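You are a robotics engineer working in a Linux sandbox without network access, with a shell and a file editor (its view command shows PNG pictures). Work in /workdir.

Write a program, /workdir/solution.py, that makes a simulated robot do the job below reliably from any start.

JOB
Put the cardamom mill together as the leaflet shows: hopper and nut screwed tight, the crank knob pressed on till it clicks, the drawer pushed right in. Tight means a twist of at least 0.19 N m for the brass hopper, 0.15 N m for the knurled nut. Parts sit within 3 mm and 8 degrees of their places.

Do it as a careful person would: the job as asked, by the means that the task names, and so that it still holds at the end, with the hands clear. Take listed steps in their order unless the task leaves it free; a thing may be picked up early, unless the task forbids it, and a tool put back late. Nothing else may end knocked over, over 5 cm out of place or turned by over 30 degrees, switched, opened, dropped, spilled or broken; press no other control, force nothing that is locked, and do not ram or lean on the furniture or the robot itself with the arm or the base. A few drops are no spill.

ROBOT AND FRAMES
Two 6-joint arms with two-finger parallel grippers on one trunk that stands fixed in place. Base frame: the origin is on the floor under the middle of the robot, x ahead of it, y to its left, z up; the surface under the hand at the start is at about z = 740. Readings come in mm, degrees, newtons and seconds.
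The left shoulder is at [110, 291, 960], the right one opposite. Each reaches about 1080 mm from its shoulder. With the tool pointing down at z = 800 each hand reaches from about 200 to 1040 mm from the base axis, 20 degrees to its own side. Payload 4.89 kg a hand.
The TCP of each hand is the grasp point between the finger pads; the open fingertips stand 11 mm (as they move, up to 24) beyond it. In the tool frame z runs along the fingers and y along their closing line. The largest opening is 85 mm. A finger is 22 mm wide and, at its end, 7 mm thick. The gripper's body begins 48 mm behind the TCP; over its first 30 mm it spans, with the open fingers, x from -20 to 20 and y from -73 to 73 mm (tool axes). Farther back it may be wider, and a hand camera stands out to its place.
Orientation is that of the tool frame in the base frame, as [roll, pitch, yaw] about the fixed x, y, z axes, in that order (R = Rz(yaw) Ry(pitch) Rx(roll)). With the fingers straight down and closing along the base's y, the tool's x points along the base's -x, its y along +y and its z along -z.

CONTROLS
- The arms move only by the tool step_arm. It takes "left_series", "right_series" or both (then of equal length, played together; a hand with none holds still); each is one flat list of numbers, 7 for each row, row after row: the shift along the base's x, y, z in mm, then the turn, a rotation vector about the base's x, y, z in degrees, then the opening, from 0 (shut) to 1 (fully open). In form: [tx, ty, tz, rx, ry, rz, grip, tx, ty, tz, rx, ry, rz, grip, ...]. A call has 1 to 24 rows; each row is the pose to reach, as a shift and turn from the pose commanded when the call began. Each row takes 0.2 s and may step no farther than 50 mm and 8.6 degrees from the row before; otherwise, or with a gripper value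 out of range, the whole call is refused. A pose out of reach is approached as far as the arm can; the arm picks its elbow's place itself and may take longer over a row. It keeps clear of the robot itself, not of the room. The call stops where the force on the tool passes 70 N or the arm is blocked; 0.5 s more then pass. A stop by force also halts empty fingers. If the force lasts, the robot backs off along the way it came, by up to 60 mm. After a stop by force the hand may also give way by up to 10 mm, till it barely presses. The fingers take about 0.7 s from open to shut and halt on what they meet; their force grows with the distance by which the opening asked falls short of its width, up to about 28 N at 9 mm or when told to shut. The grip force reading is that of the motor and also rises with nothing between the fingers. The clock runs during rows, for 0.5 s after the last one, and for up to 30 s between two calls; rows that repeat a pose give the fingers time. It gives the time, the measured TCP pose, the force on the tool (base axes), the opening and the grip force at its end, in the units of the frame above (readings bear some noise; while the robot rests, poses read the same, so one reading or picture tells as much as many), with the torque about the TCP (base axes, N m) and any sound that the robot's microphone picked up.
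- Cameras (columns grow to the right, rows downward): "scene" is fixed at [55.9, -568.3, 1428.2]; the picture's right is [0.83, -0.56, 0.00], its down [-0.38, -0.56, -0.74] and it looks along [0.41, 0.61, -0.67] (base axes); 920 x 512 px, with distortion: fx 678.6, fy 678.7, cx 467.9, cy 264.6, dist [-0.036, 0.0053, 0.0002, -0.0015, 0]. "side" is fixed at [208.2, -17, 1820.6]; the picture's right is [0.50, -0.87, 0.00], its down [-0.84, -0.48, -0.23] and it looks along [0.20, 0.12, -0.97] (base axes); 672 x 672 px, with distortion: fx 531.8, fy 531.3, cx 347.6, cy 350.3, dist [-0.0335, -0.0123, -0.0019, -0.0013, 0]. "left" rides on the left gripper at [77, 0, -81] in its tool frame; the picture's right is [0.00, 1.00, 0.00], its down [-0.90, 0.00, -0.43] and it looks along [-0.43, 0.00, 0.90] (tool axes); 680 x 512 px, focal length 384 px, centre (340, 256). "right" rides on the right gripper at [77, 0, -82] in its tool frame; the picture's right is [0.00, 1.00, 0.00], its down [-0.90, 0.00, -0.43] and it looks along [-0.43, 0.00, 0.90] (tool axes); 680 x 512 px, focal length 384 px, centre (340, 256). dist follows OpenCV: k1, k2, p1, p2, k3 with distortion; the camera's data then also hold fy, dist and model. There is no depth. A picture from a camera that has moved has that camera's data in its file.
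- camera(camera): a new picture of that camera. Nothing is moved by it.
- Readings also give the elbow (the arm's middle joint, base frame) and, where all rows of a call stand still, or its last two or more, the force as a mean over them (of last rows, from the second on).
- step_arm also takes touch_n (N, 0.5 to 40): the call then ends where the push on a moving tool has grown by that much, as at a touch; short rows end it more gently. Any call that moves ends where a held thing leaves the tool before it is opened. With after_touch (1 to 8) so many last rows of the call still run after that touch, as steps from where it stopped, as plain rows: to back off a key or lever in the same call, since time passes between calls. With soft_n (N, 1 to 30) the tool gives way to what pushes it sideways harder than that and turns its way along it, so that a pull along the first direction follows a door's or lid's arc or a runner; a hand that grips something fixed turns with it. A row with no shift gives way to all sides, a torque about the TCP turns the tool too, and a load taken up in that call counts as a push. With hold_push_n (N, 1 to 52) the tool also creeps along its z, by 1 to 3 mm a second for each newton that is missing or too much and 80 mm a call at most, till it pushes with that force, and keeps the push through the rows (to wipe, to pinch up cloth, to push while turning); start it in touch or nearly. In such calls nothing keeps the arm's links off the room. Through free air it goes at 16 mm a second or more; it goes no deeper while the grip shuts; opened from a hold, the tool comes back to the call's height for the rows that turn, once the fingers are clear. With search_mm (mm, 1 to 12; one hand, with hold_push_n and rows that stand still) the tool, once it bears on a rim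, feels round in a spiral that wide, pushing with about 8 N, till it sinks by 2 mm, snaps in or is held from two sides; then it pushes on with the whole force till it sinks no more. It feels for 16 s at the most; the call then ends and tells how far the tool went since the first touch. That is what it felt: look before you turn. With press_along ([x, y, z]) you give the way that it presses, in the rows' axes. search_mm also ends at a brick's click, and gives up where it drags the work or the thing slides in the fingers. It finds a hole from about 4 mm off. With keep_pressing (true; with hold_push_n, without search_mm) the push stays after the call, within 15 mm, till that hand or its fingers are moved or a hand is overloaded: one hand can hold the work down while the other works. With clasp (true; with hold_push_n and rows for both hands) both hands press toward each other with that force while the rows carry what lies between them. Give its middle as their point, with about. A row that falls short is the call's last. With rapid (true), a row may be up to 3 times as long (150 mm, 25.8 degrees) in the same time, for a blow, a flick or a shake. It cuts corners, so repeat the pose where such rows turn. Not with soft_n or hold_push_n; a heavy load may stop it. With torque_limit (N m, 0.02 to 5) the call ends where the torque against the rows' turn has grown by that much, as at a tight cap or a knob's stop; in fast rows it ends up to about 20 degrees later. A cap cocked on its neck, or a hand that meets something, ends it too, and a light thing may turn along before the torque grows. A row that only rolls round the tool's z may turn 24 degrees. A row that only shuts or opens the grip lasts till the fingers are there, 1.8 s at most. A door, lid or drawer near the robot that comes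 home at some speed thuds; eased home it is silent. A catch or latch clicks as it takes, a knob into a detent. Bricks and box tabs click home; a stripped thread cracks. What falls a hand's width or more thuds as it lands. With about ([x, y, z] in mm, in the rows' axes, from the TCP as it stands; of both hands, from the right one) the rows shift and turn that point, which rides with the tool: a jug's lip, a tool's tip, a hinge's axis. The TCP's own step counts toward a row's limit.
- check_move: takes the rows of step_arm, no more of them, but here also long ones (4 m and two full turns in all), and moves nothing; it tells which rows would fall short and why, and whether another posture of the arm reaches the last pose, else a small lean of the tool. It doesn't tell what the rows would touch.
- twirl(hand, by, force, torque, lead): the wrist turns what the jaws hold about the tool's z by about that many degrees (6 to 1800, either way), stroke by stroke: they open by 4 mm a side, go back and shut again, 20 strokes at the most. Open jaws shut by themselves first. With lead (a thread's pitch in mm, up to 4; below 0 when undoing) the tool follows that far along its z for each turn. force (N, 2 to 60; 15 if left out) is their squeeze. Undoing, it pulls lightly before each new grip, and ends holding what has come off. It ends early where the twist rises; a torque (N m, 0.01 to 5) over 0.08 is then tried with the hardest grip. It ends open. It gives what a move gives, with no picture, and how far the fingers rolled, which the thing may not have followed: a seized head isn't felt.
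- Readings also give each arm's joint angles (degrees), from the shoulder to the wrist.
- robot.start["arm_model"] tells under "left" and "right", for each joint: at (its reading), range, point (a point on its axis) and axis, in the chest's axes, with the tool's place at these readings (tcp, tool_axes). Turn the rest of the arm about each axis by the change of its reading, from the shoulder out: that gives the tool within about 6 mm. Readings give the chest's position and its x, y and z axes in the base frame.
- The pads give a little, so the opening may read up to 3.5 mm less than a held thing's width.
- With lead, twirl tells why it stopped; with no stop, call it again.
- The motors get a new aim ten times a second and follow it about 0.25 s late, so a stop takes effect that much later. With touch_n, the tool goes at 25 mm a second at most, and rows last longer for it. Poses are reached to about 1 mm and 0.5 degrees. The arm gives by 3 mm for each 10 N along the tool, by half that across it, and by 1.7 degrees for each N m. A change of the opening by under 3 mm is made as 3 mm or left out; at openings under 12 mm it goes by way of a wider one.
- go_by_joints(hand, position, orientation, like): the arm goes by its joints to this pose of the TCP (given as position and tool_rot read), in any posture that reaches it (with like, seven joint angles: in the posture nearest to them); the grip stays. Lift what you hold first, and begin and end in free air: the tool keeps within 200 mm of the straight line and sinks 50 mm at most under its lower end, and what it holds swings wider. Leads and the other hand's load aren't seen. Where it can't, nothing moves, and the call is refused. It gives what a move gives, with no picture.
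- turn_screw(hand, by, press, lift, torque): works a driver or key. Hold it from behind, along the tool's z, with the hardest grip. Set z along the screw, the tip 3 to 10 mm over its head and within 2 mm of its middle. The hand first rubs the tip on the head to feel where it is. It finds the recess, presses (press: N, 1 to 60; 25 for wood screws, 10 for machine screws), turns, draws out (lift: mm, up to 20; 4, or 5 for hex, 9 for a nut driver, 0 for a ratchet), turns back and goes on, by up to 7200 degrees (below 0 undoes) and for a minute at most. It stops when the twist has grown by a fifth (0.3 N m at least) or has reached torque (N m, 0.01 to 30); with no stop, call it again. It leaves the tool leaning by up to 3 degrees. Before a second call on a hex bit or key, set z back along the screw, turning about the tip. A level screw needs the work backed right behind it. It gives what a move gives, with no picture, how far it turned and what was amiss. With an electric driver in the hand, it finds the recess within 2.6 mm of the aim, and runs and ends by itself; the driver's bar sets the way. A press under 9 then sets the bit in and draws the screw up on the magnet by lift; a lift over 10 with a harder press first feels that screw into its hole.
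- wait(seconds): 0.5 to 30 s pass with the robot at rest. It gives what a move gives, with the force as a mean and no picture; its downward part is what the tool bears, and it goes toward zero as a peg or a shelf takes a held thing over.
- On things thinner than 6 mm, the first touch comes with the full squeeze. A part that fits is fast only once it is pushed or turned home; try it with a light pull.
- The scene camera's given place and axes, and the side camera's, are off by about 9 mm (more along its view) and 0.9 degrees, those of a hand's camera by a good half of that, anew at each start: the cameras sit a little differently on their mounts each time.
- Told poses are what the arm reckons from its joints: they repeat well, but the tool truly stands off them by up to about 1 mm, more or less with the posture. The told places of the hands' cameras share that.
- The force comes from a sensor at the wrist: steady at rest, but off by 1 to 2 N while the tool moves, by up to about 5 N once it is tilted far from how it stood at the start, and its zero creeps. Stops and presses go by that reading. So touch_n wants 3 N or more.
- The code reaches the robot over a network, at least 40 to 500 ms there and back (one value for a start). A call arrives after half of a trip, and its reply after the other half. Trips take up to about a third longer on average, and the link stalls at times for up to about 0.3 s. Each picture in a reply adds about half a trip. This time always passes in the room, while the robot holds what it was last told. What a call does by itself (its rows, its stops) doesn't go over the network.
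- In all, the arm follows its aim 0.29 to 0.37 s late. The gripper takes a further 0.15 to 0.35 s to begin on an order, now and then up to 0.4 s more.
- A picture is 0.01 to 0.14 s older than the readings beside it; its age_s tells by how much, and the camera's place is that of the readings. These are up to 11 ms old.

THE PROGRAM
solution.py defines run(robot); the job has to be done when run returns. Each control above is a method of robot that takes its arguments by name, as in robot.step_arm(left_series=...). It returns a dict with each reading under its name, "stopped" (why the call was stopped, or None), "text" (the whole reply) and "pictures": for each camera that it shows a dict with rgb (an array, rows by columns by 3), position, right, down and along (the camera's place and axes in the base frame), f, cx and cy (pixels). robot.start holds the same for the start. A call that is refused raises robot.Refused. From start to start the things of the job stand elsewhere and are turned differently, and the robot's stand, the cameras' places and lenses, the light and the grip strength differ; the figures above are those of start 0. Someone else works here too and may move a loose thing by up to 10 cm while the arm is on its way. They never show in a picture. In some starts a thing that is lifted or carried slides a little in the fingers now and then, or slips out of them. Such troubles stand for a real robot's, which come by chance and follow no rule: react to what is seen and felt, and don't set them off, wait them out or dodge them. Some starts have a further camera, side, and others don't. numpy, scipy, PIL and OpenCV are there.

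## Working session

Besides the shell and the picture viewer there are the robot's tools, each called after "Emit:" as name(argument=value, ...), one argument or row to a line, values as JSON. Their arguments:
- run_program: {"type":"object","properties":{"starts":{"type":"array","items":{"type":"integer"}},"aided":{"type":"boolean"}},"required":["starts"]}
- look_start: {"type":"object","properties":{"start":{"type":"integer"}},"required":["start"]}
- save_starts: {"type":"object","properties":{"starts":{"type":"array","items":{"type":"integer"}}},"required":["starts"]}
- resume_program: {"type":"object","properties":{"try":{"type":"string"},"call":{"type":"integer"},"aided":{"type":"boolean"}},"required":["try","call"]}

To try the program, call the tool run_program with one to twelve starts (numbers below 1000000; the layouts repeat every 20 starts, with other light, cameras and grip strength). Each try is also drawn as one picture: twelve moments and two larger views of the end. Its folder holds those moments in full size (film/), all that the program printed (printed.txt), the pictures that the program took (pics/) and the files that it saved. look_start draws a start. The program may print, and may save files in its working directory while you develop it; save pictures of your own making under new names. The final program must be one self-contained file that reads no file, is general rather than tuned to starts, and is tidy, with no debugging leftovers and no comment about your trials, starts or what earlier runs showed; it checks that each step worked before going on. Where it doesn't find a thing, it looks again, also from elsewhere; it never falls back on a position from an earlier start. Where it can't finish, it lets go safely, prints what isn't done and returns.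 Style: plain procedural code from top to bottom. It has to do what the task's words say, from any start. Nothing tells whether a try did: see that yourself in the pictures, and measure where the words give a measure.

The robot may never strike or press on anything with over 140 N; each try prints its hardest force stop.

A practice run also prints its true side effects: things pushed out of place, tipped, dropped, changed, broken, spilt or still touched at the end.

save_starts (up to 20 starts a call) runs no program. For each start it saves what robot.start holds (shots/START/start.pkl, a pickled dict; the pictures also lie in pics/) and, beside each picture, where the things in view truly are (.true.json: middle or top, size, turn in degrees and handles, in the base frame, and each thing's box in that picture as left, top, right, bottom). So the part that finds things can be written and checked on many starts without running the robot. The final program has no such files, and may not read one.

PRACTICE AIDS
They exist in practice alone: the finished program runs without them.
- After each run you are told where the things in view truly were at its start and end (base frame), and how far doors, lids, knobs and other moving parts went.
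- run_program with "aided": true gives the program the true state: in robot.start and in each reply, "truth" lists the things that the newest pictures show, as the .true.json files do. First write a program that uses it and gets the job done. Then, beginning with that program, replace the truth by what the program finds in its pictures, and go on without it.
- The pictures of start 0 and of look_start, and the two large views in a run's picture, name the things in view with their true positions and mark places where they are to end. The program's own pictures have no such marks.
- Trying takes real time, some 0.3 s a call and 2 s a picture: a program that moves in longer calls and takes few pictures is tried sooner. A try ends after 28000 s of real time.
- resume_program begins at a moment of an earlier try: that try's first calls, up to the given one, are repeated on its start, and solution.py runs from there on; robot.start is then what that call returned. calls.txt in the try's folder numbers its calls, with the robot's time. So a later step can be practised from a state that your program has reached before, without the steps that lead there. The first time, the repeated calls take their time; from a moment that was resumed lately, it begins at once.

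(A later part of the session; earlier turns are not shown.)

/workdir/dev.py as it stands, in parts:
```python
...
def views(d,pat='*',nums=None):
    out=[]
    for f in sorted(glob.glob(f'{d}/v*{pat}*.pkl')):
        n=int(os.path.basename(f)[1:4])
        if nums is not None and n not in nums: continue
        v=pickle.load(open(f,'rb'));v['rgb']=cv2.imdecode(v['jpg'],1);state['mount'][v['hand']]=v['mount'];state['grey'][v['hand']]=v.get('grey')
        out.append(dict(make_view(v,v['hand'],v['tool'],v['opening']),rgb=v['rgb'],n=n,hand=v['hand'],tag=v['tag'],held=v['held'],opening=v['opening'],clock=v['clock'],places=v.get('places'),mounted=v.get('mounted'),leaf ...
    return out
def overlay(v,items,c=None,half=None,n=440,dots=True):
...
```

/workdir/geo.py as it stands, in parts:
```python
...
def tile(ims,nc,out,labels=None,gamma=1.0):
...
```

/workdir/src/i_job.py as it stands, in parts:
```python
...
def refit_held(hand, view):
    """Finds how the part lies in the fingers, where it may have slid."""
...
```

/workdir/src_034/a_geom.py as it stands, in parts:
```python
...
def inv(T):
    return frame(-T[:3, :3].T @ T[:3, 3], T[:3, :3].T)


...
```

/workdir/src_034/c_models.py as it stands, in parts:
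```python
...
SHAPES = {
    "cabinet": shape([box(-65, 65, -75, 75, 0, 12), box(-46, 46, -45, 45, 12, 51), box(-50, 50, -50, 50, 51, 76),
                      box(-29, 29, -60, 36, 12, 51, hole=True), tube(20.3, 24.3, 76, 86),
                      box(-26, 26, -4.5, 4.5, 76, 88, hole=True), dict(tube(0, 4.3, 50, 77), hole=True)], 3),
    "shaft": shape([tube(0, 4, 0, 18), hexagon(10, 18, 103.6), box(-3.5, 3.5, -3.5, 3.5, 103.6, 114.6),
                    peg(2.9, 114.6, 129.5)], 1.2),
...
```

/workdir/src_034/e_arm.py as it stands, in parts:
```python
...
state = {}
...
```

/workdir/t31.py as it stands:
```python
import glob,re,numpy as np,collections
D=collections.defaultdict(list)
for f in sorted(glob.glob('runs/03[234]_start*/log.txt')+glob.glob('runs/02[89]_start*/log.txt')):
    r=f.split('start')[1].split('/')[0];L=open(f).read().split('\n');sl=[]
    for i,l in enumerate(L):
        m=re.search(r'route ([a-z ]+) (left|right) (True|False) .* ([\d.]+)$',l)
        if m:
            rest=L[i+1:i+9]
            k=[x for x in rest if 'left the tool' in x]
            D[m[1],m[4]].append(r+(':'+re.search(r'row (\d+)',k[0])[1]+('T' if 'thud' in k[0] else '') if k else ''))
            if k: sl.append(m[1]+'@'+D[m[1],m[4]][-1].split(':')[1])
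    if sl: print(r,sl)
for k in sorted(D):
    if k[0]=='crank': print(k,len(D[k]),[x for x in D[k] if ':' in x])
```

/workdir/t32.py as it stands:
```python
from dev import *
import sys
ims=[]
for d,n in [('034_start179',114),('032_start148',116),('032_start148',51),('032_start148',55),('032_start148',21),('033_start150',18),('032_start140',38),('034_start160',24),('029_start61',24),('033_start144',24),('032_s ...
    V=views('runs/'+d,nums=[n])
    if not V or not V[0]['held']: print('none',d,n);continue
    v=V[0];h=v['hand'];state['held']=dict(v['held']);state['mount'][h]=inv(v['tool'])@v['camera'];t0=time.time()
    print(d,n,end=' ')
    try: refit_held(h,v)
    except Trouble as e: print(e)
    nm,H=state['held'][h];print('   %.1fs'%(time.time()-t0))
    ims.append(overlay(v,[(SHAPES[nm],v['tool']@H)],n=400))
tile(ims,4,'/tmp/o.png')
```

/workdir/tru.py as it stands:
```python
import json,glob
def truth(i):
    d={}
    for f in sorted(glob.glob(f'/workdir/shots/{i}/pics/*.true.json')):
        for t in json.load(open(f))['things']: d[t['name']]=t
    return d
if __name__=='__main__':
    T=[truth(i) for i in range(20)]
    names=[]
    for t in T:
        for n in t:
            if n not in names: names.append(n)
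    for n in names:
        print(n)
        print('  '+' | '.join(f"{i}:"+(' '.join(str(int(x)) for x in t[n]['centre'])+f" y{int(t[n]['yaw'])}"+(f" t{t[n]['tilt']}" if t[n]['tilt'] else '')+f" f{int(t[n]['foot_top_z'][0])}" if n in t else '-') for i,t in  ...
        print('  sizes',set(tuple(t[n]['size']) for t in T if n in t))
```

```bash
cd /workdir && grep -n "drawer pick" -A70 runs/034_start179/log.txt | cut -c1-240 | head -100; cat src/g_find.py | sed -n 1,265p
```

```text
255:[1078 v110 c263] == drawer pick cpu 143
256-[1086 v112 c265] flips drawer [1.04 0.72 0.49 0.49]
257-[1086 v112 c265] close drawer [671.15 191.88 748.79] yaw -106.5 tilt [-0.29  0.13] 0.58 unlike 0.8
258-[1086 v112 c265] route drawer right True pick [642.99 200.23 779.09  -2.96  -9.88 -56.21] place [ 752.72 -111.76  783.32    9.96   -0.94   73.87] 0.0
259-[1090 v113 c267] close drawer [671.07 191.75 748.93] yaw -106.5 tilt [-0.34  0.05] 0.64 unlike 0.8
260-[1096 v113 c269] gripped drawer 56.0 off [ 0.09  0.43 -0.1 ] F [ 1.3  0.1 -1.4]
261-[1098 v113 c270] == drawer put cpu 144
262-[1105 v114 c272] held drawer | [ 1.43  0.08 -0.24] [ 0.19 -0.69  0.78] 0.21 | [ 6.88  0.56 10.13] [ 0.   11.49  0.12] 0.34
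263-[1105 v114 c272] cabinet [760.29 -29.56 739.11] yaw -5.8 tilt [-0.03  0.01] 0.43 moved [0.05 1.36 0.25]
264-[1112 v114 c275] slide [  1.16 -86.71  11.95] F [ 2.   1.5 -1.4]
265-[1118 v114 c278] slide [  0.89 -69.03  13.46] F [ 1.4 -0.4 -2.1]
266-[1125 v114 c281] slide [ -1.08 -67.09  13.46] F [ 1.5 -0.6 -2.6]
267-[1133 v114 c284] slide [  0.63 -56.52  14.91] F [ 1.7 -0.9 -2. ]
268-[1135 v114 c285] == drawer push cpu 145
269-[1146 v114 c289] pushed [  -0.45 -110.82   25.13] [ 1.7 -0.5 -0.9]
270-[1149 v114 c291] == drawer inspect cpu 145
271-[1156 v116 c294] cabinet [761.19 -25.83 738.94] yaw -6.2 tilt [-0.02  0.01] 0.32 moved [ 0.52  3.8  -0.17]
272-[1156 v116 c294] TROUBLE drawer the cabinet isn't where it was
273-[1164 v116 c295] == survey cpu 148
274-[1215 v128 c311] still draining board 0.55 0.4
275-[1215 v128 c311] still bamboo board 0.63 0.6
276-[1215 v128 c311] still cabinet 0.31 1.0
277-[1215 v128 c311] flips cabinet [0.8  0.89]
278-[1215 v128 c311] search cabinet [765.42   2.8  740.67] yaw -5.9 tilt [-0.17  0.14] 0.47 before 0.18 [0.16 0.12 0.04 0.03 0.02] [ 0.35 -0.22 -0.78]
279-[1215 v128 c311] == drawer push cpu 157
280-[1242 v128 c316] pushed [ -0.42 -72.42  24.46] [ 1.4 -0.4 -1.7]
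281-[1245 v128 c318] == drawer inspect cpu 157
282-[1252 v130 c321] cabinet [764.43   2.32 739.2 ] yaw -6.2 tilt [ 0.   -0.01] 0.53 moved [-0.93 -0.58 -0.8 ]
283-[1252 v130 c321] inspect drawer [ -0.2  -54.98  12.5 ] yaw 0.7 tilt [-2.18 -0.82] far 49.3 score 0.31
284-[1252 v130 c321] == drawer push cpu 161
285-[1263 v130 c324] pushed [   0.61 -130.73   34.3 ] [ 1.2  0.2 -0.9]
286-[1266 v130 c326] == drawer inspect cpu 161
287-[1274 v132 c329] cabinet [764.48   2.21 739.05] yaw -6.1 tilt [ 0.   -0.01] 0.57 moved [ 0.06 -0.11 -0.15]
288-[1274 v132 c329] inspect drawer [ 0.02 -6.03 12.  ] yaw -0.0 tilt [-1.05  0.3 ] far 0.3 score 0.34
289-[1274 v132 c329] == crank turn cpu 162
290-[1281 v134 c331] cabinet [764.68   1.97 738.98] yaw -6.2 tilt [-0.   -0.02] 0.71 moved [ 0.23 -0.21 -0.07]
291-[1281 v134 c331] kept/swept | [ 72.42  -0.58 183.13] 0.62 | [ 72.93  -0.31 181.68] 0.63
292-[1281 v134 c331] crank [  2.39   0.56 159.76] yaw -0.9 tilt [ 0.1 -0.2] heading -7.1 0.62
293-[1281 v134 c331] crank off by 0.4 [ 2.31 -0.55]
294-[1281 v134 c331] TROUBLE last check of the crank neither hand has room
295-[1287 v134 c332] == crank turn cpu 163
296-[1294 v136 c334] cabinet [764.81   1.84 738.97] yaw -6.2 tilt [-0.   -0.02] 0.70 moved [ 0.14 -0.12 -0.01]
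297-[1294 v136 c334] kept/swept | [ 72.66  -0.56 182.99] 0.63 | [ 72.97  -0.3  181.71] 0.63
298-[1294 v136 c334] crank [  2.6    0.55 159.71] yaw -0.8 tilt [ 0.18 -0.21] heading -7.1 0.63
299-[1294 v136 c334] crank off by 0.4 [ 2.28 -0.56]
300-[1294 v136 c334] TROUBLE last check of the crank neither hand has room
301-[1300 v136 c335] == crank turn cpu 164
302-[1307 v138 c337] cabinet [764.61   1.97 738.97] yaw -6.2 tilt [-0.   -0.02] 0.69 moved [-0.22  0.11  0.  ]
303-[1307 v138 c337] kept/swept | [ 72.63  -0.74 183.14] 0.62 | [ 72.97  -0.5  181.84] 0.61
304-[1307 v138 c337] crank [  2.53   0.45 159.97] yaw -0.9 tilt [ 0.27 -0.26] heading -7.1 0.62
305-[1307 v138 c337] crank off by 0.5 [ 1.98 -0.69]
306-[1307 v138 c337] TROUBLE last check of the crank neither hand has room
307-[1312 v138 c338] == crank turn cpu 165
308-[1319 v140 c340] cabinet [764.89   1.93 738.93] yaw -6.2 tilt [-0.01 -0.02] 0.70 moved [ 0.29 -0.02 -0.04]
309-[1319 v140 c340] kept/swept | [ 72.56  -0.53 182.88] 0.64 | [ 72.72  -0.26 181.86] 0.64
310-[1319 v140 c340] crank [  2.44   0.64 159.77] yaw -0.9 tilt [ 0.32 -0.24] heading -7.0 0.64
311-[1319 v140 c340] crank off by 0.4 [ 2.14 -0.48]
312-[1319 v140 c340] TROUBLE last check of the crank neither hand has room
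313-[1325 v140 c341] == crank turn cpu 166
314-[1332 v142 c343] cabinet [764.9    2.04 738.9 ] yaw -6.2 tilt [-0.01 -0.02] 0.66 moved [-0.01  0.11 -0.03]
315-[1332 v142 c343] kept/swept | [ 72.65  -0.6  182.83] 0.62 | [ 72.87  -0.32 181.81] 0.61
316-[1332 v142 c343] crank [  2.49   0.61 159.85] yaw -0.9 tilt [ 0.42 -0.26] heading -7.1 0.62
317-[1332 v142 c343] crank off by 0.4 [ 2.34 -0.53]
318-[1332 v142 c343] TROUBLE last check of the crank neither hand has room
319-[1338 v142 c344] == crank turn cpu 167
320-[1344 v144 c346] cabinet [764.8    2.03 738.87] yaw -6.2 tilt [-0.01 -0.02] 0.71 moved [-0.09 -0.02 -0.03]
321-[1344 v144 c346] kept/swept | [ 72.63  -0.72 182.84] 0.63 | [ 73.03  -0.45 181.72] 0.62
322-[1344 v144 c346] crank [  2.45   0.57 159.93] yaw -1.0 tilt [ 0.48 -0.24] heading -7.1 0.63
323-[1344 v144 c346] crank off by 0.5 [ 2.29 -0.62]
324-[1344 v144 c346] TROUBLE last check of the crank neither hand has room
325-[1350 v144 c347] == crank turn cpu 169
# ---------------------------------------------------------------- finding things

TABLE = 740.0
CELL = 2.0
CORNER, SIZE = np.array([100.0, -750.0]), (750, 500)
FURNITURE = ("draining board", "bamboo board", "cabinet")
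ROUND = ("cone burr", "ring burr", "hopper", "bearing ring", "lid", "washer", "nut", "knob")
DISCS = ("bearing ring", "lid", "washer")
ALIKE_OVER = ("bamboo board", "ring burr", "lid", "washer")
SPIN = {"shaft": 180, "cone burr": 60, "ring burr": 180, "bearing ring": 180}
# For each thing: its colour (see colour), and the angles about its y at which it can come to rest.
LOOKS = {
    "draining board": ((0.17, -0.28, 0.15), [0]),
    "bamboo board": ((0.16, -0.27, 0.06), [0]),
    "cabinet": ((0.35, -0.19, -0.54), [0]),
    "drawer": ((0.29, -0.35, -0.60), [0, 11, -11, 180]),
    "hopper": ((0.35, -1.05, -0.66), [0, 11, 21, 90, 180]),
    "bearing ring": ((0.00, 0.06, -0.80), [0, 11, 21, 164, 180]),
    "lid": ((0.22, -0.27, -0.09), [0, 11, 21]),
    "ring burr": ((0.03, 0.01, 0.00), [0, 11, 21, 90]),
    "crank": ((0.87, 0.02, -0.78), [0, 10, -10, 170]),
    "knob": ((0.42, -0.29, -0.64), [0, 20, 68, 83, 100, 114, 180]),
    "nut": ((0.25, -0.99, -0.21), [0, 24, 90, 180]),
    "cone burr": ((0.04, -0.05, -0.85), [0, 26, 99, 180]),
    "washer": ((0.00, 0.06, 0.26), [0, 24]),
    "shaft": ((0.08, -0.08, -0.25), [90]),
}
# The turns about its x and y in which a thing may also lie after a fall.
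TUMBLED = {"shaft": [(0, 0), (0, 81), (0, 86), (0, 94), (0, 99)], "crank": [(90, 0), (-90, 0), (0, 180)],
           "drawer": [(0, 90), (0, -90), (-90, 0), (8, 0), (-8, 0)], "bearing ring": [(0, 90)], "lid": [(0, 90)]}
# What tells a thing's front from its back, and the ways in which the rest of it looks the same.
MARKS = {
    "cabinet": (shape([], 2, [[(-25, 45, 12), (25, 45, 12)], *([(x, -45, 14), (x, -45, 46)] for x in (-29, 29)),
                              *([(x, -43, 12), (x, -25, 12)] for x in (-29, 29))]), [np.eye(4), turn(Z, 180)]),
    "drawer": (shape(SHAPES["drawer"]["solids"][2:], 1.2),
               [np.eye(4), turn(Z, 180), shift(0, 0, 35) @ turn(X, 180), shift(0, 0, 35) @ turn(Y, 180)]),
}
SOCKET = shift(-42.5, 110, 10)


def cells(points):
    """Column and row of the points in a map of the table."""
    return np.clip(np.round((points[..., :2] - CORNER) / CELL), 0, np.array(SIZE[::-1]) - 1).astype(np.int32)


def all_but(*names):
    return {name: pose for name, pose in places.items() if name not in names}


def height_map(things):
    heights = np.full(SIZE, TABLE, np.float32)
    hulls = [apply(pose, hull) for name, pose in things.items() for hull in SHAPES[name]["hulls"]]
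    for hull in sorted(hulls, key=lambda hull: hull[:, 2].max()):
        cv2.fillConvexPoly(heights, cv2.convexHull(cells(hull)), float(hull[:, 2].max()))
    return heights


def above(heights, points):
    """How far the points lie above the map."""
    index = cells(points)
    return points[..., 2] - heights[index[..., 1], index[..., 0]]


def edge_field(view, level):
    """The view's edges on a map at this level, as vectors at twice their angle, and how well each cell is seen."""
    eye, fine = view["camera"][:3, 3], (SIZE[1] * 2, SIZE[0] * 2)
    lens = np.array([[view["f"], 0, view["centre"][0]], [0, view["f"], view["centre"][1]], [0, 0, 1]])
    warp = lens @ view["camera"][:3, :3].T @ np.c_[X * CELL / 2, Y * CELL / 2, [*CORNER, level] - eye]
    tensor = np.zeros((*SIZE, 3), np.float32)
    for channel in cv2.split(view["image"]):
        flat = np.sqrt(cv2.warpPerspective(channel, warp, fine, flags=cv2.INTER_LINEAR | cv2.WARP_INVERSE_MAP) + 6)
        gx, gy = cv2.Sobel(flat, -1, 1, 0, scale=1 / 8), cv2.Sobel(flat, -1, 0, 1, scale=1 / 8)
        for k, (a, b) in enumerate(((gx, gx), (gx, gy), (gy, gy))):
            tensor[..., k] += cv2.GaussianBlur(a * b, (0, 0), 0.9)[::2, ::2]
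    xx, xy, yy = cv2.split(tensor)
    seen = cv2.erode(view["open"], np.ones((9, 9)), borderValue=0)
    seen = cv2.warpPerspective(seen, warp * [2, 2, 1], SIZE[::-1], flags=cv2.INTER_NEAREST | cv2.WARP_INVERSE_MAP)
    ys, xs = np.ogrid[:SIZE[0], :SIZE[1]]
    away = np.hypot(CORNER[0] + CELL * xs - eye[0], CORNER[1] + CELL * ys - eye[1]) / (eye[2] - level)
    seen = seen * np.clip(1.2 - away, 0, 0.6).astype(np.float32) * 1000
    return np.dstack([(xx - yy) / (xx + yy + 0.04) * seen, 2 * xy / (xx + yy + 0.04) * seen, seen]).astype(np.int16)


def edge_layers(views, before):
    """A function that gives, for a height, how clearly all views show an edge of each of 4 directions at each cell.
    An edge at right angles to one of these counts below 0. It can leave out the edges that were there before."""
    level, angles = TABLE + 25, np.arange(4) * np.pi / 4
    now, then = ([(view["camera"][:3, 3], edge_field(view, level)) for view in group] for group in (views, before))

    def merged(fields, height):
        total = 0
        for eye, field in fields:
            scale = (eye[2] - height) / (eye[2] - level)
            warp = np.c_[np.eye(2) * scale, (eye[:2] - CORNER) / CELL * (1 - scale)]
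            total = total + cv2.warpAffine(field, warp, SIZE[::-1])
        x, y, seen = cv2.split(total.astype(np.float32))
        edges = (x * float(np.cos(a)) + y * float(np.sin(a)) for a in angles)
        return np.array([(100 * edge / (seen + 300)).astype(np.int8) for edge in edges])

    @functools.lru_cache(32)
    def layer(height, only_new):
        edges = merged(now, height)
        return edges - np.clip(merged(then, height), np.minimum(edges, 0), np.maximum(edges, 0)) if only_new else edges
    return layer


def laid(name, R):
    """The pose of a thing that is turned so, with its middle over the origin and its lowest point at height 0."""
    pose = frame(R=R) @ frame(-SHAPES[name]["middle"])
    return shift(0, 0, -apply(pose, SHAPES[name]["corners"])[:, 2].min()) @ pose


def candidates(name, rest, layer, feet, count):
    """The poses at which the edges of a thing, resting so and seen from above, match best."""
    model, R = SHAPES[name], rot([*rest, 0])
    base = laid(name, R)
    points, tangents = outline_points(model, apply(inv(base), Z * 5000))
    points, tangents = apply(base, points), tangents @ R.T
    top = ~hidden(model, base, points, Z * 5000) & (abs(tangents[:, 2]) < 0.8)
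    chosen = np.random.default_rng(0).permutation(np.flatnonzero(top))[:70]
    points, normals = points[chosen], np.arctan2(tangents[chosen, 1], tangents[chosen, 0]) + np.pi / 2
    swept = min(model["reach"], 100) * (norm(R[:2, 2]) if name in (*ROUND, "shaft") else 1)
    rim = int(norm(points[:, :2]).max() / CELL) + 1 if name not in FURNITURE else 90
    rows, columns = SIZE[0] - 2 * rim, SIZE[1] - 2 * rim
    best, which, poses = np.full((rows, columns), -9999, np.int16), np.zeros((rows, columns), np.int16), []
    for foot, yaw in itertools.product(feet, np.linspace(0, 360, int(swept * 1.7) + 1, endpoint=False)):
        offsets = np.round(points @ rot(Z * yaw)[:2].T / CELL).astype(int) + rim
        directions = np.round((normals + np.radians(yaw)) * 8 / np.pi).astype(int) % 8
        total = np.zeros((rows, columns), np.int16)
        for (i, j), direction, height in zip(offsets, directions, np.round((points[:, 2] + foot) / 3) * 3):
            count_in = np.add if direction < 4 else np.subtract
            count_in(total, layer(height)[direction % 4][j:j + rows, i:i + columns], out=total)
        which[total > best] = len(poses)
        np.maximum(best, total, out=best)
        poses.append(shift(0, 0, foot) @ turn(Z, yaw) @ base)
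    found = []
    for _ in range(count):
        j, i = np.unravel_index(best.argmax(), best.shape)
        found.append(shift(*(CORNER + CELL * np.array([i + rim, j + rim]))) @ poses[which[j, i]])
        best[max(0, j - 4):j + 5, max(0, i - 4):i + 5] = -9999
    return found


def seeing(views, pose, model, most=6):
    """The views that show the thing best."""
    points = apply(pose, model["inside"][:20])
    worth = [in_sight(view, points).mean() / norm(view["camera"][:3, 3] - points[0]) for view in views]
    return [views[k] for k in np.argsort(worth)[::-1][:most] if worth[k] > 0]


def colour(name, pose, views):
    """The thing's redness, blueness and brightness, as logarithms of its ratio to the table's grey."""
    points, shades = apply(pose, SHAPES[name]["inside"]), []
    for view in views:
        shown = points[in_sight(view, points)]
        if len(shown) > 20:
            pixels = np.maximum(sample(view["image"], project(view, shown)[None])[0], 0)
            r, g, b = np.log((pixels + 4) / (view["grey"] + 4)).T
            shades.append(np.median([r - g, b - g, g], axis=1))
    return np.median(shades, axis=0) if shades else np.full(3, 9.0)


def unlikeness(name, pose, views):
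    return norm((colour(name, pose, views) - LOOKS[name][0]) / [0.12, 0.2, 0.35])


def neighbours(name, pose):
    """The other things, held ones too, that are near enough to hide some of this one."""
    things = {**places, **{part: tool(hand) @ held for hand, (part, held) in state["held"].items()}}
    if name == "cabinet":
        things.update({part: pose @ at for part, at in mounted.items()})
    return [(SHAPES[other], at) for other, at in things.items()
            if other not in (name, "leaflet", *FURNITURE[:2]) and norm((at - pose)[:2, 3]) < 100]


def scan(name, poses, views, **options):
    """Tries many poses briefly, then fits the likeliest ones well."""
    tries = [fit(SHAPES[name], pose, views[:3], spreads=(2.5, 1.5, 1), **options) for pose in poses]
    tries.sort(key=lambda result: -result[1])
    return best_fit(SHAPES[name], [pose for pose, _ in tries[:3]], views, spreads=(2, 1.5, 1, 1, 0.8, 0.8), **options)


def fit_turns(name, pose, views, **options):
    """Fits a thing at all the turns at which it looks much the same, end for end too. In doubt it is upright."""
    model, heights, results = SHAPES[name], height_map(all_but(name)), []
    marks, flips = MARKS.get(name, (None, [np.eye(4), frame(model["middle"]) @ turn(X, 180) @ frame(-model["middle"])]))
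    for flip in flips[:1] if name in ALIKE_OVER else flips:
        at, score = scan(name, [pose @ flip @ turn(Z, angle) for angle in range(0, SPIN.get(name, 1), 12)], views, **options)
        marked = fit(marks, at, views, (0.4, 0.4, 0.4, 0.1, 0.1, 0.1), (1, 0.8), [(model, at)])[1] if marks else 0
        gap = np.clip(abs(above(heights, apply(at, model["corners"])).min()), 2, 6)
        overturned = (tilt(at) > 135) * (0.2 if marks else 0.04)
        results.append((score + marked - overturned - 0.015 * gap * (name in ROUND), at, score))
    log('flips', name, np.array([r[0] for r in results]))  # DEV
    return max(results, key=lambda result: result[0])[1:]


def search(name, views, layer, feet):
    """Looks for the thing all over the table; gives its pose, or None. One that has gone from its first place may lie
    any way up, and in two surveys out of three it is looked for only among what the first views didn't show."""
    model, heights, (first_views, first_places) = SHAPES[name], height_map(all_but(name)), state["first"]
    slack = (5, 5, 1, 0.1, 0.1, 5) if name in FURNITURE else (4, 4, 3, 10, 10, 10)
    only_new = name in first_places and state["surveys"] % 3 != 1

    def background(pose):
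        if not only_new or norm((first_places[name] - pose)[:3, 3]) < 25:
            return 0.18
        return max(0.18, fit(model, pose, seeing(first_views, pose, model), (1, 1, 1, 1, 1, 1), (1, 0.8))[1])

    rests, count, poses, found = [(0, angle) for angle in LOOKS[name][1]], 6, [], []
    if name in first_places:
        rests, count, poses = rests + TUMBLED.get(name, []), 24 if name == "shaft" else 10, [first_places[name]]
    if name == "shaft" and "draining board" in places:
        poses += [places["draining board"] @ SOCKET @ turn(axis, angle) for axis in (X, Y) for angle in (-3, 0, 3)]
    for rest in rests:
        poses += candidates(name, rest, functools.partial(layer, only_new=only_new), feet, count)
    for pose in poses:
        near = seeing(views, pose, model)
        unlike = unlikeness(name, pose, near)
        if unlike < 3.5 and np.mean(above(heights, apply(pose, model["inside"])) > -2) > 0.6:
            pose, score = fit(model, pose, near, slack)
            edges = np.mean([len(visible_edges(model, pose, view)[0]) for view in near]) / len(model["corners"])
            afloat = max(0, above(heights, apply(pose, model["corners"])).min() - 4)
            found.append(((score - background(pose)) * edges ** 0.35 * np.exp(-(unlike / 4) ** 2 - afloat / 10), pose))
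    if not found:
        return None
    pose = max(found, key=lambda entry: entry[0])[1]
    near = seeing(views, pose, model, 12 if name in MARKS else 6)
    options = dict(slack=slack, others=neighbours(name, pose))
    pose, score = fit_turns(name, pose, near, **options)
    if score < 0.45 and name not in FURNITURE:
        # It may well be there, but lie in another way.
        spot = frame(apply(pose, model["middle"]))
        poses = [spot @ turn(Z, yaw) @ shift(aside) @ laid(name, rot([*rest, 0]))
                 for rest in {*rests, (0, 90)} for yaw in range(0, 360, 20) for aside in (-5, 0, 5)]
        poses = [shift(0, 0, -above(heights, apply(at, model["corners"])).min()) @ at for at in poses]
        other, better = fit_turns(name, scan(name, poses, near, **options)[0], near, **options)
        log('other way', name, '%.2f %.2f' % (score, better), ps(other))  # DEV
        pose, score = (other, better) if better > score + 0.05 else (pose, score)
    log('search', name, ps(pose), '%.2f' % score, 'before %.2f' % background(pose), np.sort([f[0] for f in found])[::-1][:5], colour(name, pose, seeing(views, pose, model)))  # DEV
    if name in FURNITURE:
        pose = frame([*pose[:2, 3], TABLE], rot(Z * heading(pose[:3, 0])))
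    return pose if score > background(pose) + 0.2 else None


def find_leaflet(points):
    """Takes the sloping plane that holds most of the high points for the leaflet, and notes the room it may fill."""
    points = points[above(height_map(places), points) > 25]
    if len(points) < 10:
        return
    a, b, c = points[np.random.default_rng(0).integers(len(points), size=(3, 2000))]
    normals = unit(np.cross(b - a, c - a))
    on = (abs(normals @ points.T - (normals * a).sum(1)[:, None]) < 4) & (abs(abs(normals[:, 2:]) - 0.45) < 0.15)
    points = points[on[on.sum(1).argmax()]]
    if len(points) < 10:
        return
    middle = points.mean(0)
    normal = np.linalg.svd(points - middle, full_matrices=False)[2][2]
    back = -unit(normal * [1, 1, 0]) * np.sign(normal[2])
    slope, along = abs(normal[2]) / norm(normal[:2]), np.cross(back, Z)
    left, right = np.sort((points - middle) @ along)[[1, -2]]
    places["leaflet"] = frame(middle - (back * slope + Z) * (middle[2] - TABLE), np.c_[along, back, Z])
    ends = min(left, right - 425), max(right, left + 425)
    steps = [np.array([(x, y, z + 10) for x in ends for y in (z * slope - 3, 200)]) for z in range(0, 270, 10)]
    SHAPES["leaflet"] = dict(hulls=steps)
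    log('leaflet', len(points), ps(places["leaflet"]), slope, ends)  # DEV
```

```bash
cd /workdir && cat t30.py; python3 t30.py 2>&1 | tail -60; python3 t31.py | tail -60
```

```text
import glob,re,numpy as np,collections
D=collections.defaultdict(list);S=collections.Counter()
for f in glob.glob('runs/03[234]_start*/log.txt')+glob.glob('runs/029_start*/log.txt'):
    r=f.split('start')[1].split('/')[0]
    for l in open(f):
        m=re.search(r'v(\d+) c\d+\] held ([a-z ]+) \|.*?\] ([\d.]+) \|.*\] ([\d.]+)$',l)
        if m: D['held',m[2]].append((max(float(m[3]),float(m[4])),r,m[1]))
        m=re.search(r'v(\d+) c\d+\] inspect ([a-z ]+) \[.*score ([\d.]+)$',l)
        if m: D['inspect',m[2]].append((float(m[3]),r,m[1]))
        m=re.search(r'v(\d+) c\d+\] close ([a-z ]+) \[.*\] ([\d.]+) unlike',l)
        if m: D['close',m[2]].append((float(m[3]),r,m[1]))
        m=re.search(r'TROUBLE .* the ([a-z ]+) slipped out',l)
        if m: S[m[1]]+=1
for k in sorted(D):
    v=sorted(D[k]);print(k,len(v),'med %.2f'%v[len(v)//2][0],' '.join(f'{s:.2f}({r}:{n})' for s,r,n in v[:7] if s<0.53))
print(S)
('close', 'bearing ring') 72 med 0.69 0.13(177:59)
('close', 'cone burr') 156 med 0.65 0.48(140:36) 0.51(143:26) 0.52(140:37) 0.52(147:23)
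('close', 'crank') 88 med 0.72 0.52(140:66)
('close', 'drawer') 75 med 0.67 0.16(143:109) 0.46(152:91) 0.50(71:96) 0.51(142:97) 0.51(142:98)
('close', 'hopper') 85 med 0.73 0.07(173:35) 0.12(164:35) 0.12(70:35) 0.17(61:34)
('close', 'knob') 78 med 0.83 
('close', 'lid') 70 med 0.78 
('close', 'nut') 80 med 0.64 0.09(148:68) 0.26(175:133) 0.26(175:199) 0.27(175:119) 0.28(175:159) 0.28(175:173) 0.29(175:81)
('close', 'ring burr') 80 med 0.70 0.07(146:29) 0.23(143:32)
('close', 'shaft') 82 med 0.67 0.49(71:16)
('close', 'washer') 70 med 0.69 
('held', 'bearing ring') 35 med 0.67 0.50(142:45)
('held', 'cone burr') 35 med 0.58 0.43(140:38) 0.45(160:24) 0.45(61:24) 0.46(144:24) 0.47(148:27) 0.47(71:24) 0.48(162:27)
('held', 'crank') 41 med 0.73 0.47(156:54)
('held', 'drawer') 33 med 0.71 0.34(179:114)
('held', 'hopper') 35 med 0.69 0.52(142:39)
('held', 'knob') 34 med 0.81 
('held', 'lid') 35 med 0.73 0.34(148:116) 0.40(148:51)
('held', 'nut') 34 med 0.65 
('held', 'ring burr') 37 med 0.66 0.51(142:33)
('held', 'shaft') 38 med 0.68 0.34(148:55) 0.38(148:21) 0.45(150:18)
('held', 'washer') 34 med 0.74 
('inspect', 'bearing ring') 35 med 0.65 0.51(142:47)
('inspect', 'cone burr') 35 med 0.62 0.49(140:40)
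('inspect', 'crank') 35 med 0.68 0.50(140:70)
('inspect', 'drawer') 33 med 0.58 0.31(179:130) 0.34(179:132) 0.46(71:100) 0.49(148:104) 0.50(173:107) 0.50(66:147) 0.51(152:95)
('inspect', 'hopper') 35 med 0.69 
('inspect', 'knob') 33 med 0.74 
('inspect', 'lid') 35 med 0.79 
('inspect', 'nut') 32 med 0.62 
('inspect', 'ring burr') 37 med 0.70 0.44(162:35)
('inspect', 'shaft') 36 med 0.65 0.47(71:20) 0.52(150:20)
('inspect', 'washer') 34 med 0.68 
Counter({'crank': 5, 'nut': 3, 'hopper': 3, 'knob': 2, 'cone burr': 2, 'shaft': 1, 'ring burr': 1, 'drawer': 1})
43 ['knob@18']
59 ['drawer@9']
66 ['cone burr@6', 'ring burr@5', 'hopper@4', 'drawer@5']
74 ['cone burr@4']
75 ['hopper@4']
148 ['nut@4', 'nut@5']
149 ['knob@4', 'knob@4']
168 ['crank@11']
177 ['hopper@5', 'crank@5', 'crank@15T']
179 ['crank@4', 'crank@5']
('crank', '0.0') 22 ['179:4', '179:5']
('crank', '0.25') 4 []
('crank', '0.5') 3 []
('crank', '1.0') 22 ['168:11', '177:5', '177:15T']
```

```bash
cd /workdir && grep -n "def refit_held" -A18 src_034/i_job.py; python3 t32.py 2>&1 | cut -c1-250; grep -n "held shaft" runs/03[2-4]*/log.txt | cut -c1-200 | awk '{print}' | head -40
```

```text
94:def refit_held(hand, view):
95-    """Finds how the part lies in the fingers, where it may have slid."""
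96-    name, held = state["held"][hand]
97-    own, pads = [dict(view, camera=state["mount"][hand])], apply(inv(held), Z * 15)
98-    pose, score = fit(SHAPES[name], held, own, (1.5, 0.7, 0.4, 1, 2, 3), pivot=pads)
99-    drops, rolls = (range(0, 20, 4), (0, 30, -30)) if name == "shaft" else ((0, 4), (0,))
100-    slides = [shift(x, 0, z + 15) @ turn(Y, angle) @ shift(0, 0, -15) @ held @ turn(Z, roll)
101-              for x, z, angle, roll in itertools.product((-4, 0, 4), drops, (-12, -6, 0, 6, 12), rolls)]
102-    slid, better = scan(name, slides, own, slack=(2, 0.5, 2, 1, 5, 5), pivot=pads)
103-    log('held', name, *(f"| {(p - held)[:3, 3]} {rotvec(p[:3, :3] @ held[:3, :3].T)} {s:.2f}" for p, s in ((pose, score), (slid, better))))  # DEV
104-    if max(score, better) < 0.3:
105-        raise Trouble(f"the {name} lies amiss in the fingers")
106-    state["held"][hand] = name, slid if better > score + 0.08 else pose
107-
108-
109-def find_shaft(views):
110-    """The shaft as it leans in its play. Its turn is noted."""
111-    upright = places["shaft"]
112-    options = dict(slack=(0.2, 0.2, 0.3, 2, 2, 3), pivot=Z * 10, others=neighbours("shaft", upright))
034_start179 114 held drawer | [ 1.43  0.08 -0.24] [ 0.19 -0.69  0.78] 0.21 | [ 6.94  0.56 20.29] [-0.19  3.76  0.09] 0.74
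   5.7s
032_start148 116 held lid | [-0.44 -0.33 -0.03] [0.17 0.1  0.01] 0.28 | [-5.94 -0.23 -2.83] [  0.16 -10.23   0.39] 0.34
the lid lies amiss in the fingers
   3.5s
none 032_start148 51
032_start148 55 held shaft | [ 1.16 -0.72 -0.51] [ 0.68  0.37 -0.43] 0.25 | [-0.54 -3.13  0.8 ] [29.78  1.66  8.51] 0.75
   3.0s
032_start148 21 held shaft | [ 2.8   0.97 -0.05] [-0.48  1.23 -0.59] 0.26 | [27.96 -2.63  0.66] [ -2.23  13.91 -29.49] 0.66
   2.4s
033_start150 18 held shaft | [-0.81  0.18  0.02] [ 0.22 -0.26 -0.36] 0.44 | [-0.96  0.2   0.36] [ 0.22 -0.11 -0.74] 0.45
   22.5s
032_start140 38 held cone burr | [ 0.24 -0.14  0.09] [0.3  0.65 0.15] 0.38 | [-13.5   -0.43  -1.5 ] [  0.81 -33.08   2.11] 0.41
   3.9s
034_start160 24 held cone burr | [ 0.62  0.18 -0.02] [-0.03 -0.12  0.05] 0.45 | [-11.24   0.85  -3.49] [ -1.28 -33.23  -3.33] 0.49
   3.5s
029_start61 24 held cone burr | [-0.64  0.1   0.06] [-0.45 -0.37 -0.56] 0.43 | [-1.25  0.07  0.62] [-0.46 -0.87 -2.05] 0.45
   3.8s
033_start144 24 held cone burr | [0.2  0.28 0.08] [-0.2   0.87 -1.  ] 0.45 | [-1.17  0.26  1.33] [-0.16  0.12 -2.04] 0.46
   3.8s
032_start156 54 held crank | [ 1.18 -0.13  0.13] [ 0.37  0.17 -0.2 ] 0.27 | [-4.23 -0.19  7.14] [ -0.02 -29.46  -3.26] 0.60
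   5.5s
runs/032_start140/log.txt:64:[205 v32 c48] held shaft | [-0.29 -0.02 -0.22] [-0.08 -0.21  0.38] 0.71 | [-0.04 -0.04 -1.17] [-0.1  -0.54  0.25] 0.72
runs/032_start141/log.txt:44:[122 v18 c28] held shaft | [-0.5   0.39  0.04] [ 0.08 -0.28 -1.3 ] 0.63 | [-0.55  0.39  0.21] [ 0.08 -0.22 -1.47] 0.63
runs/032_start145/log.txt:44:[144 v18 c32] held shaft | [-1.04  0.31 -0.12] [-0.1  -0.49 -0.69] 0.75 | [-0.97  0.42 -0.75] [-0.15 -0.74 -1.42] 0.75
runs/032_start148/log.txt:51:[177 v21 c39] held shaft | [ 2.8   0.97 -0.05] [-0.48  1.23 -0.59] 0.26 | [-14.04   2.04   3.07] [ -0.71 -10.53  -1.04] 0.38
runs/032_start148/log.txt:109:[460 v55 c105] held shaft | [ 1.16 -0.72 -0.51] [ 0.68  0.37 -0.43] 0.25 | [  3.28  -0.95 -25.01] [ 0.55 15.34 -0.72] 0.34
runs/032_start148/log.txt:161:[712 v86 c160] held shaft | [-0.35 -0.01  1.65] [-0.24 -0.94  0.49] 0.74 | [-0.44 -0.02  0.19] [-0.35  0.42  0.44] 0.74
runs/032_start152/log.txt:44:[131 v18 c29] held shaft | [-0.59 -0.25  0.03] [-0.09 -0.5  -0.21] 0.73 | [-0.61 -0.25  0.04] [-0.09 -0.51 -0.19] 0.73
runs/032_start154/log.txt:44:[141 v18 c30] held shaft | [-0.19 -0.21 -0.07] [-0.07  0.01 -0.39] 0.61 | [-0.04 -0.09 -0.54] [-0.11 -0.16 -1.54] 0.61
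runs/032_start156/log.txt:44:[133 v18 c29] held shaft | [-0.49 -0.27  0.04] [-0.15 -0.51  0.74] 0.67 | [-0.8  -0.05  0.4 ] [-0.23 -0.49 -0.77] 0.68
runs/032_start158/log.txt:44:[136 v18 c29] held shaft | [-0.75  0.12 -0.04] [ 0.03 -0.66 -1.09] 0.73 | [-0.73  0.12 -0.29] [ 0.03 -0.78 -1.1 ] 0.73
runs/033_start142/log.txt:46:[131 v18 c30] held shaft | [-0.74 -0.12 -0.17] [-0.02 -0.41  1.5 ] 0.67 | [-0.67 -0.1  -0.97] [-0.04 -0.84  1.62] 0.68
runs/033_start143/log.txt:51:[183 v21 c43] held shaft | [-0.61 -0.27  0.02] [-0.12 -0.71 -0.4 ] 0.75 | [-0.59 -0.28  0.16] [-0.11 -0.61 -0.39] 0.75
runs/033_start144/log.txt:44:[132 v18 c30] held shaft | [-0.47  0.73 -0.15] [-0.11 -0.12  0.15] 0.72 | [-0.38  0.73 -0.5 ] [-0.12 -0.3   0.16] 0.72
runs/033_start146/log.txt:44:[146 v18 c30] held shaft | [-0.18  0.04 -0.18] [ 0.1  -0.15  0.18] 0.80 | [ 0.07  0.03 -0.86] [ 0.09 -0.45  0.15] 0.80
runs/033_start147/log.txt:44:[123 v18 c30] held shaft | [-0.59  0.24  0.01] [-0.21 -0.15 -0.42] 0.55 | [-0.64  0.25  0.12] [-0.22 -0.11 -0.49] 0.55
runs/033_start148/log.txt:51:[174 v21 c39] held shaft | [-0.4  -0.02 -0.2 ] [ 0.06 -0.13 -1.25] 0.63 | [-0.17 -0.02 -1.02] [ 0.06 -0.45 -1.29] 0.64
runs/033_start149/log.txt:44:[152 v18 c31] held shaft | [-0.6   0.59  0.02] [-0.26 -0.29 -0.38] 0.66 | [-0.52  0.66  0.02] [-0.29 -0.26 -1.07] 0.63
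runs/033_start150/log.txt:44:[133 v18 c30] held shaft | [-0.81  0.18  0.02] [ 0.22 -0.26 -0.36] 0.44 | [-0.96  0.2   0.36] [ 0.22 -0.11 -0.74] 0.45
runs/033_start151/log.txt:44:[131 v18 c30] held shaft | [-0.46  0.44 -0.23] [-0.14  0.07 -0.78] 0.69 | [-0.13  0.47 -1.29] [-0.14 -0.78 -0.67] 0.72
runs/034_start160/log.txt:44:[124 v18 c28] held shaft | [-0.48  0.2  -0.11] [ 0.13 -0.38 -0.65] 0.67 | [-0.3   0.21 -0.68] [ 0.13 -0.57 -0.7 ] 0.67
runs/034_start162/log.txt:46:[141 v18 c30] held shaft | [-0.26 -0.19 -0.14] [ 0.04 -0.21  0.15] 0.61 | [ 0.03 -0.19 -1.23] [ 0.02 -0.64  0.24] 0.63
runs/034_start163/log.txt:51:[181 v21 c43] held shaft | [-0.4   0.16 -0.  ] [-0.04 -0.41  0.45] 0.74 | [-0.4   0.16 -0.04] [-0.05 -0.43  0.47] 0.74
runs/034_start164/log.txt:44:[151 v18 c30] held shaft | [-1.1   0.03 -0.03] [ 0.   -0.42 -0.37] 0.78 | [-1.21  0.03 -0.05] [ 0.01 -0.48 -0.4 ] 0.78
runs/034_start168/log.txt:51:[167 v21 c39] held shaft | [-0.44 -0.16 -0.14] [ 0.02 -0.21 -0.54] 0.61 | [-0.33 -0.16 -0.49] [ 0.02 -0.36 -0.61] 0.61
runs/034_start170/log.txt:44:[138 v18 c30] held shaft | [-0.39 -0.41 -0.09] [ 0.09 -0.35  0.94] 0.62 | [-0.19 -0.42 -0.76] [ 0.08 -0.61  0.96] 0.62
runs/034_start173/log.txt:44:[136 v18 c29] held shaft | [-0.44 -0.12 -0.14] [ 0.05 -0.26 -0.58] 0.75 | [-0.3  -0.12 -0.61] [ 0.05 -0.47 -0.53] 0.75
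runs/034_start175/log.txt:44:[125 v18 c29] held shaft | [-1.04 -0.07 -0.08] [ 0.29 -0.41 -0.7 ] 0.71 | [-1.12 -0.07 -0.46] [ 0.31 -0.64 -0.73] 0.71
runs/034_start177/log.txt:44:[126 v18 c29] held shaft | [-0.5   0.1   0.02] [ 0.1  -0.14 -0.19] 0.66 | [-0.64  0.1   0.36] [ 0.1  -0.04 -0.21] 0.66
runs/034_start179/log.txt:44:[144 v18 c30] held shaft | [-0.74  0.36 -0.15] [ 0.06 -0.05 -0.25] 0.79 | [-0.54  0.35 -0.81] [-0.   -0.51 -0.45] 0.79
```

```bash
cd /workdir && grep -n "held crank" -B3 -A12 runs/032_start156/log.txt | cut -c1-200 | head -60; cat > t33.py <<'E'
from dev import *
ims=[]
for d,n in [('032_start148',21),('032_start156',54)]:
    v=views('runs/'+d,nums=[n])[0];h=v['hand'];state['held']=dict(v['held']);state['mount'][h]=inv(v['tool'])@v['camera']
    nm,H=state['held'][h]
    ims.append(overlay(v,[(SHAPES[nm],v['tool']@H)],n=600))
    refit_held(h,v)
    nm,H=state['held'][h]
    ims.append(overlay(v,[(SHAPES[nm],v['tool']@H)],n=600))
tile(ims,2,'/tmp/o.png')
E
python3 t33.py
```

```text
134-[462 v53 c118] close crank [ 603.75 -435.2   740.48] yaw 163.9 tilt [ 6.36 -2.9 ] 0.72 unlike 1.8
135-[467 v53 c120] gripped crank 20.3 off [-0.46 -0.06  0.36] F [-1.3 -0.7  1.3]
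136-[469 v53 c121] == crank put cpu 90
137:[474 v54 c122] held crank | [ 1.18 -0.13  0.13] [ 0.37  0.17 -0.2 ] 0.27 | [-0.59 -0.42  3.28] [ 1.24  1.37 -2.62] 0.47
138-[474 v54 c122] cabinet [ 538.61 -110.85  739.15] yaw -62.1 tilt [ 0.04 -0.01] 0.78 moved [-0.38  0.2  -0.04]
139-[474 v54 c122] spin [ 538.6  -110.84  795.19] yaw -7.1 tilt [ 0.19 -0.11] 0.58 [ 538.58 -110.85  795.24] yaw -7.1 tilt [ 0.19 -0.11] 0.59
140-[474 v54 c122] shaft tip [  0.33   0.16 185.54] -7.1 0.58
141-[481 v54 c124] peck crank [0. 0. 0.] 3 z 158.5 goal 159.6 F [-0.8  0.2  0.2] lat [ 0.62 -0.12]
142-[483 v54 c125] == crank inspect cpu 91
143-[489 v56 c128] cabinet [ 538.44 -110.89  739.12] yaw -62.0 tilt [ 0.04 -0.01] 0.75 moved [-0.04 -0.17 -0.04]
144-[489 v56 c128] kept/swept | [-56.74  42.47 182.83] 0.54 | [-56.74  44.02 178.2 ] 0.62
145-[489 v56 c128] crank [ -0.34  -0.28 160.61] yaw 141.8 tilt [-3.89  2.78] heading 79.8 0.62
146-[489 v56 c128] inspect crank [ -0.44  -0.42 161.35] yaw 141.5 tilt [-4.59  3.39] far 1.8 score 0.62
147-[489 v56 c128] == washer pick cpu 94
148-[497 v58 c130] flips washer [0.66]
149-[497 v58 c130] close washer [ 414.28 -281.89  757.54] yaw 1.9 tilt [ 3.01 -2.09] 0.69 unlike 1.9
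held shaft | [ 2.8   0.97 -0.05] [-0.48  1.23 -0.59] 0.26 | [27.96 -2.63  0.66] [ -2.23  13.91 -29.49] 0.66
held crank | [ 1.18 -0.13  0.13] [ 0.37  0.17 -0.2 ] 0.27 | [-4.23 -0.19  7.14] [ -0.02 -29.46  -3.26] 0.60
```

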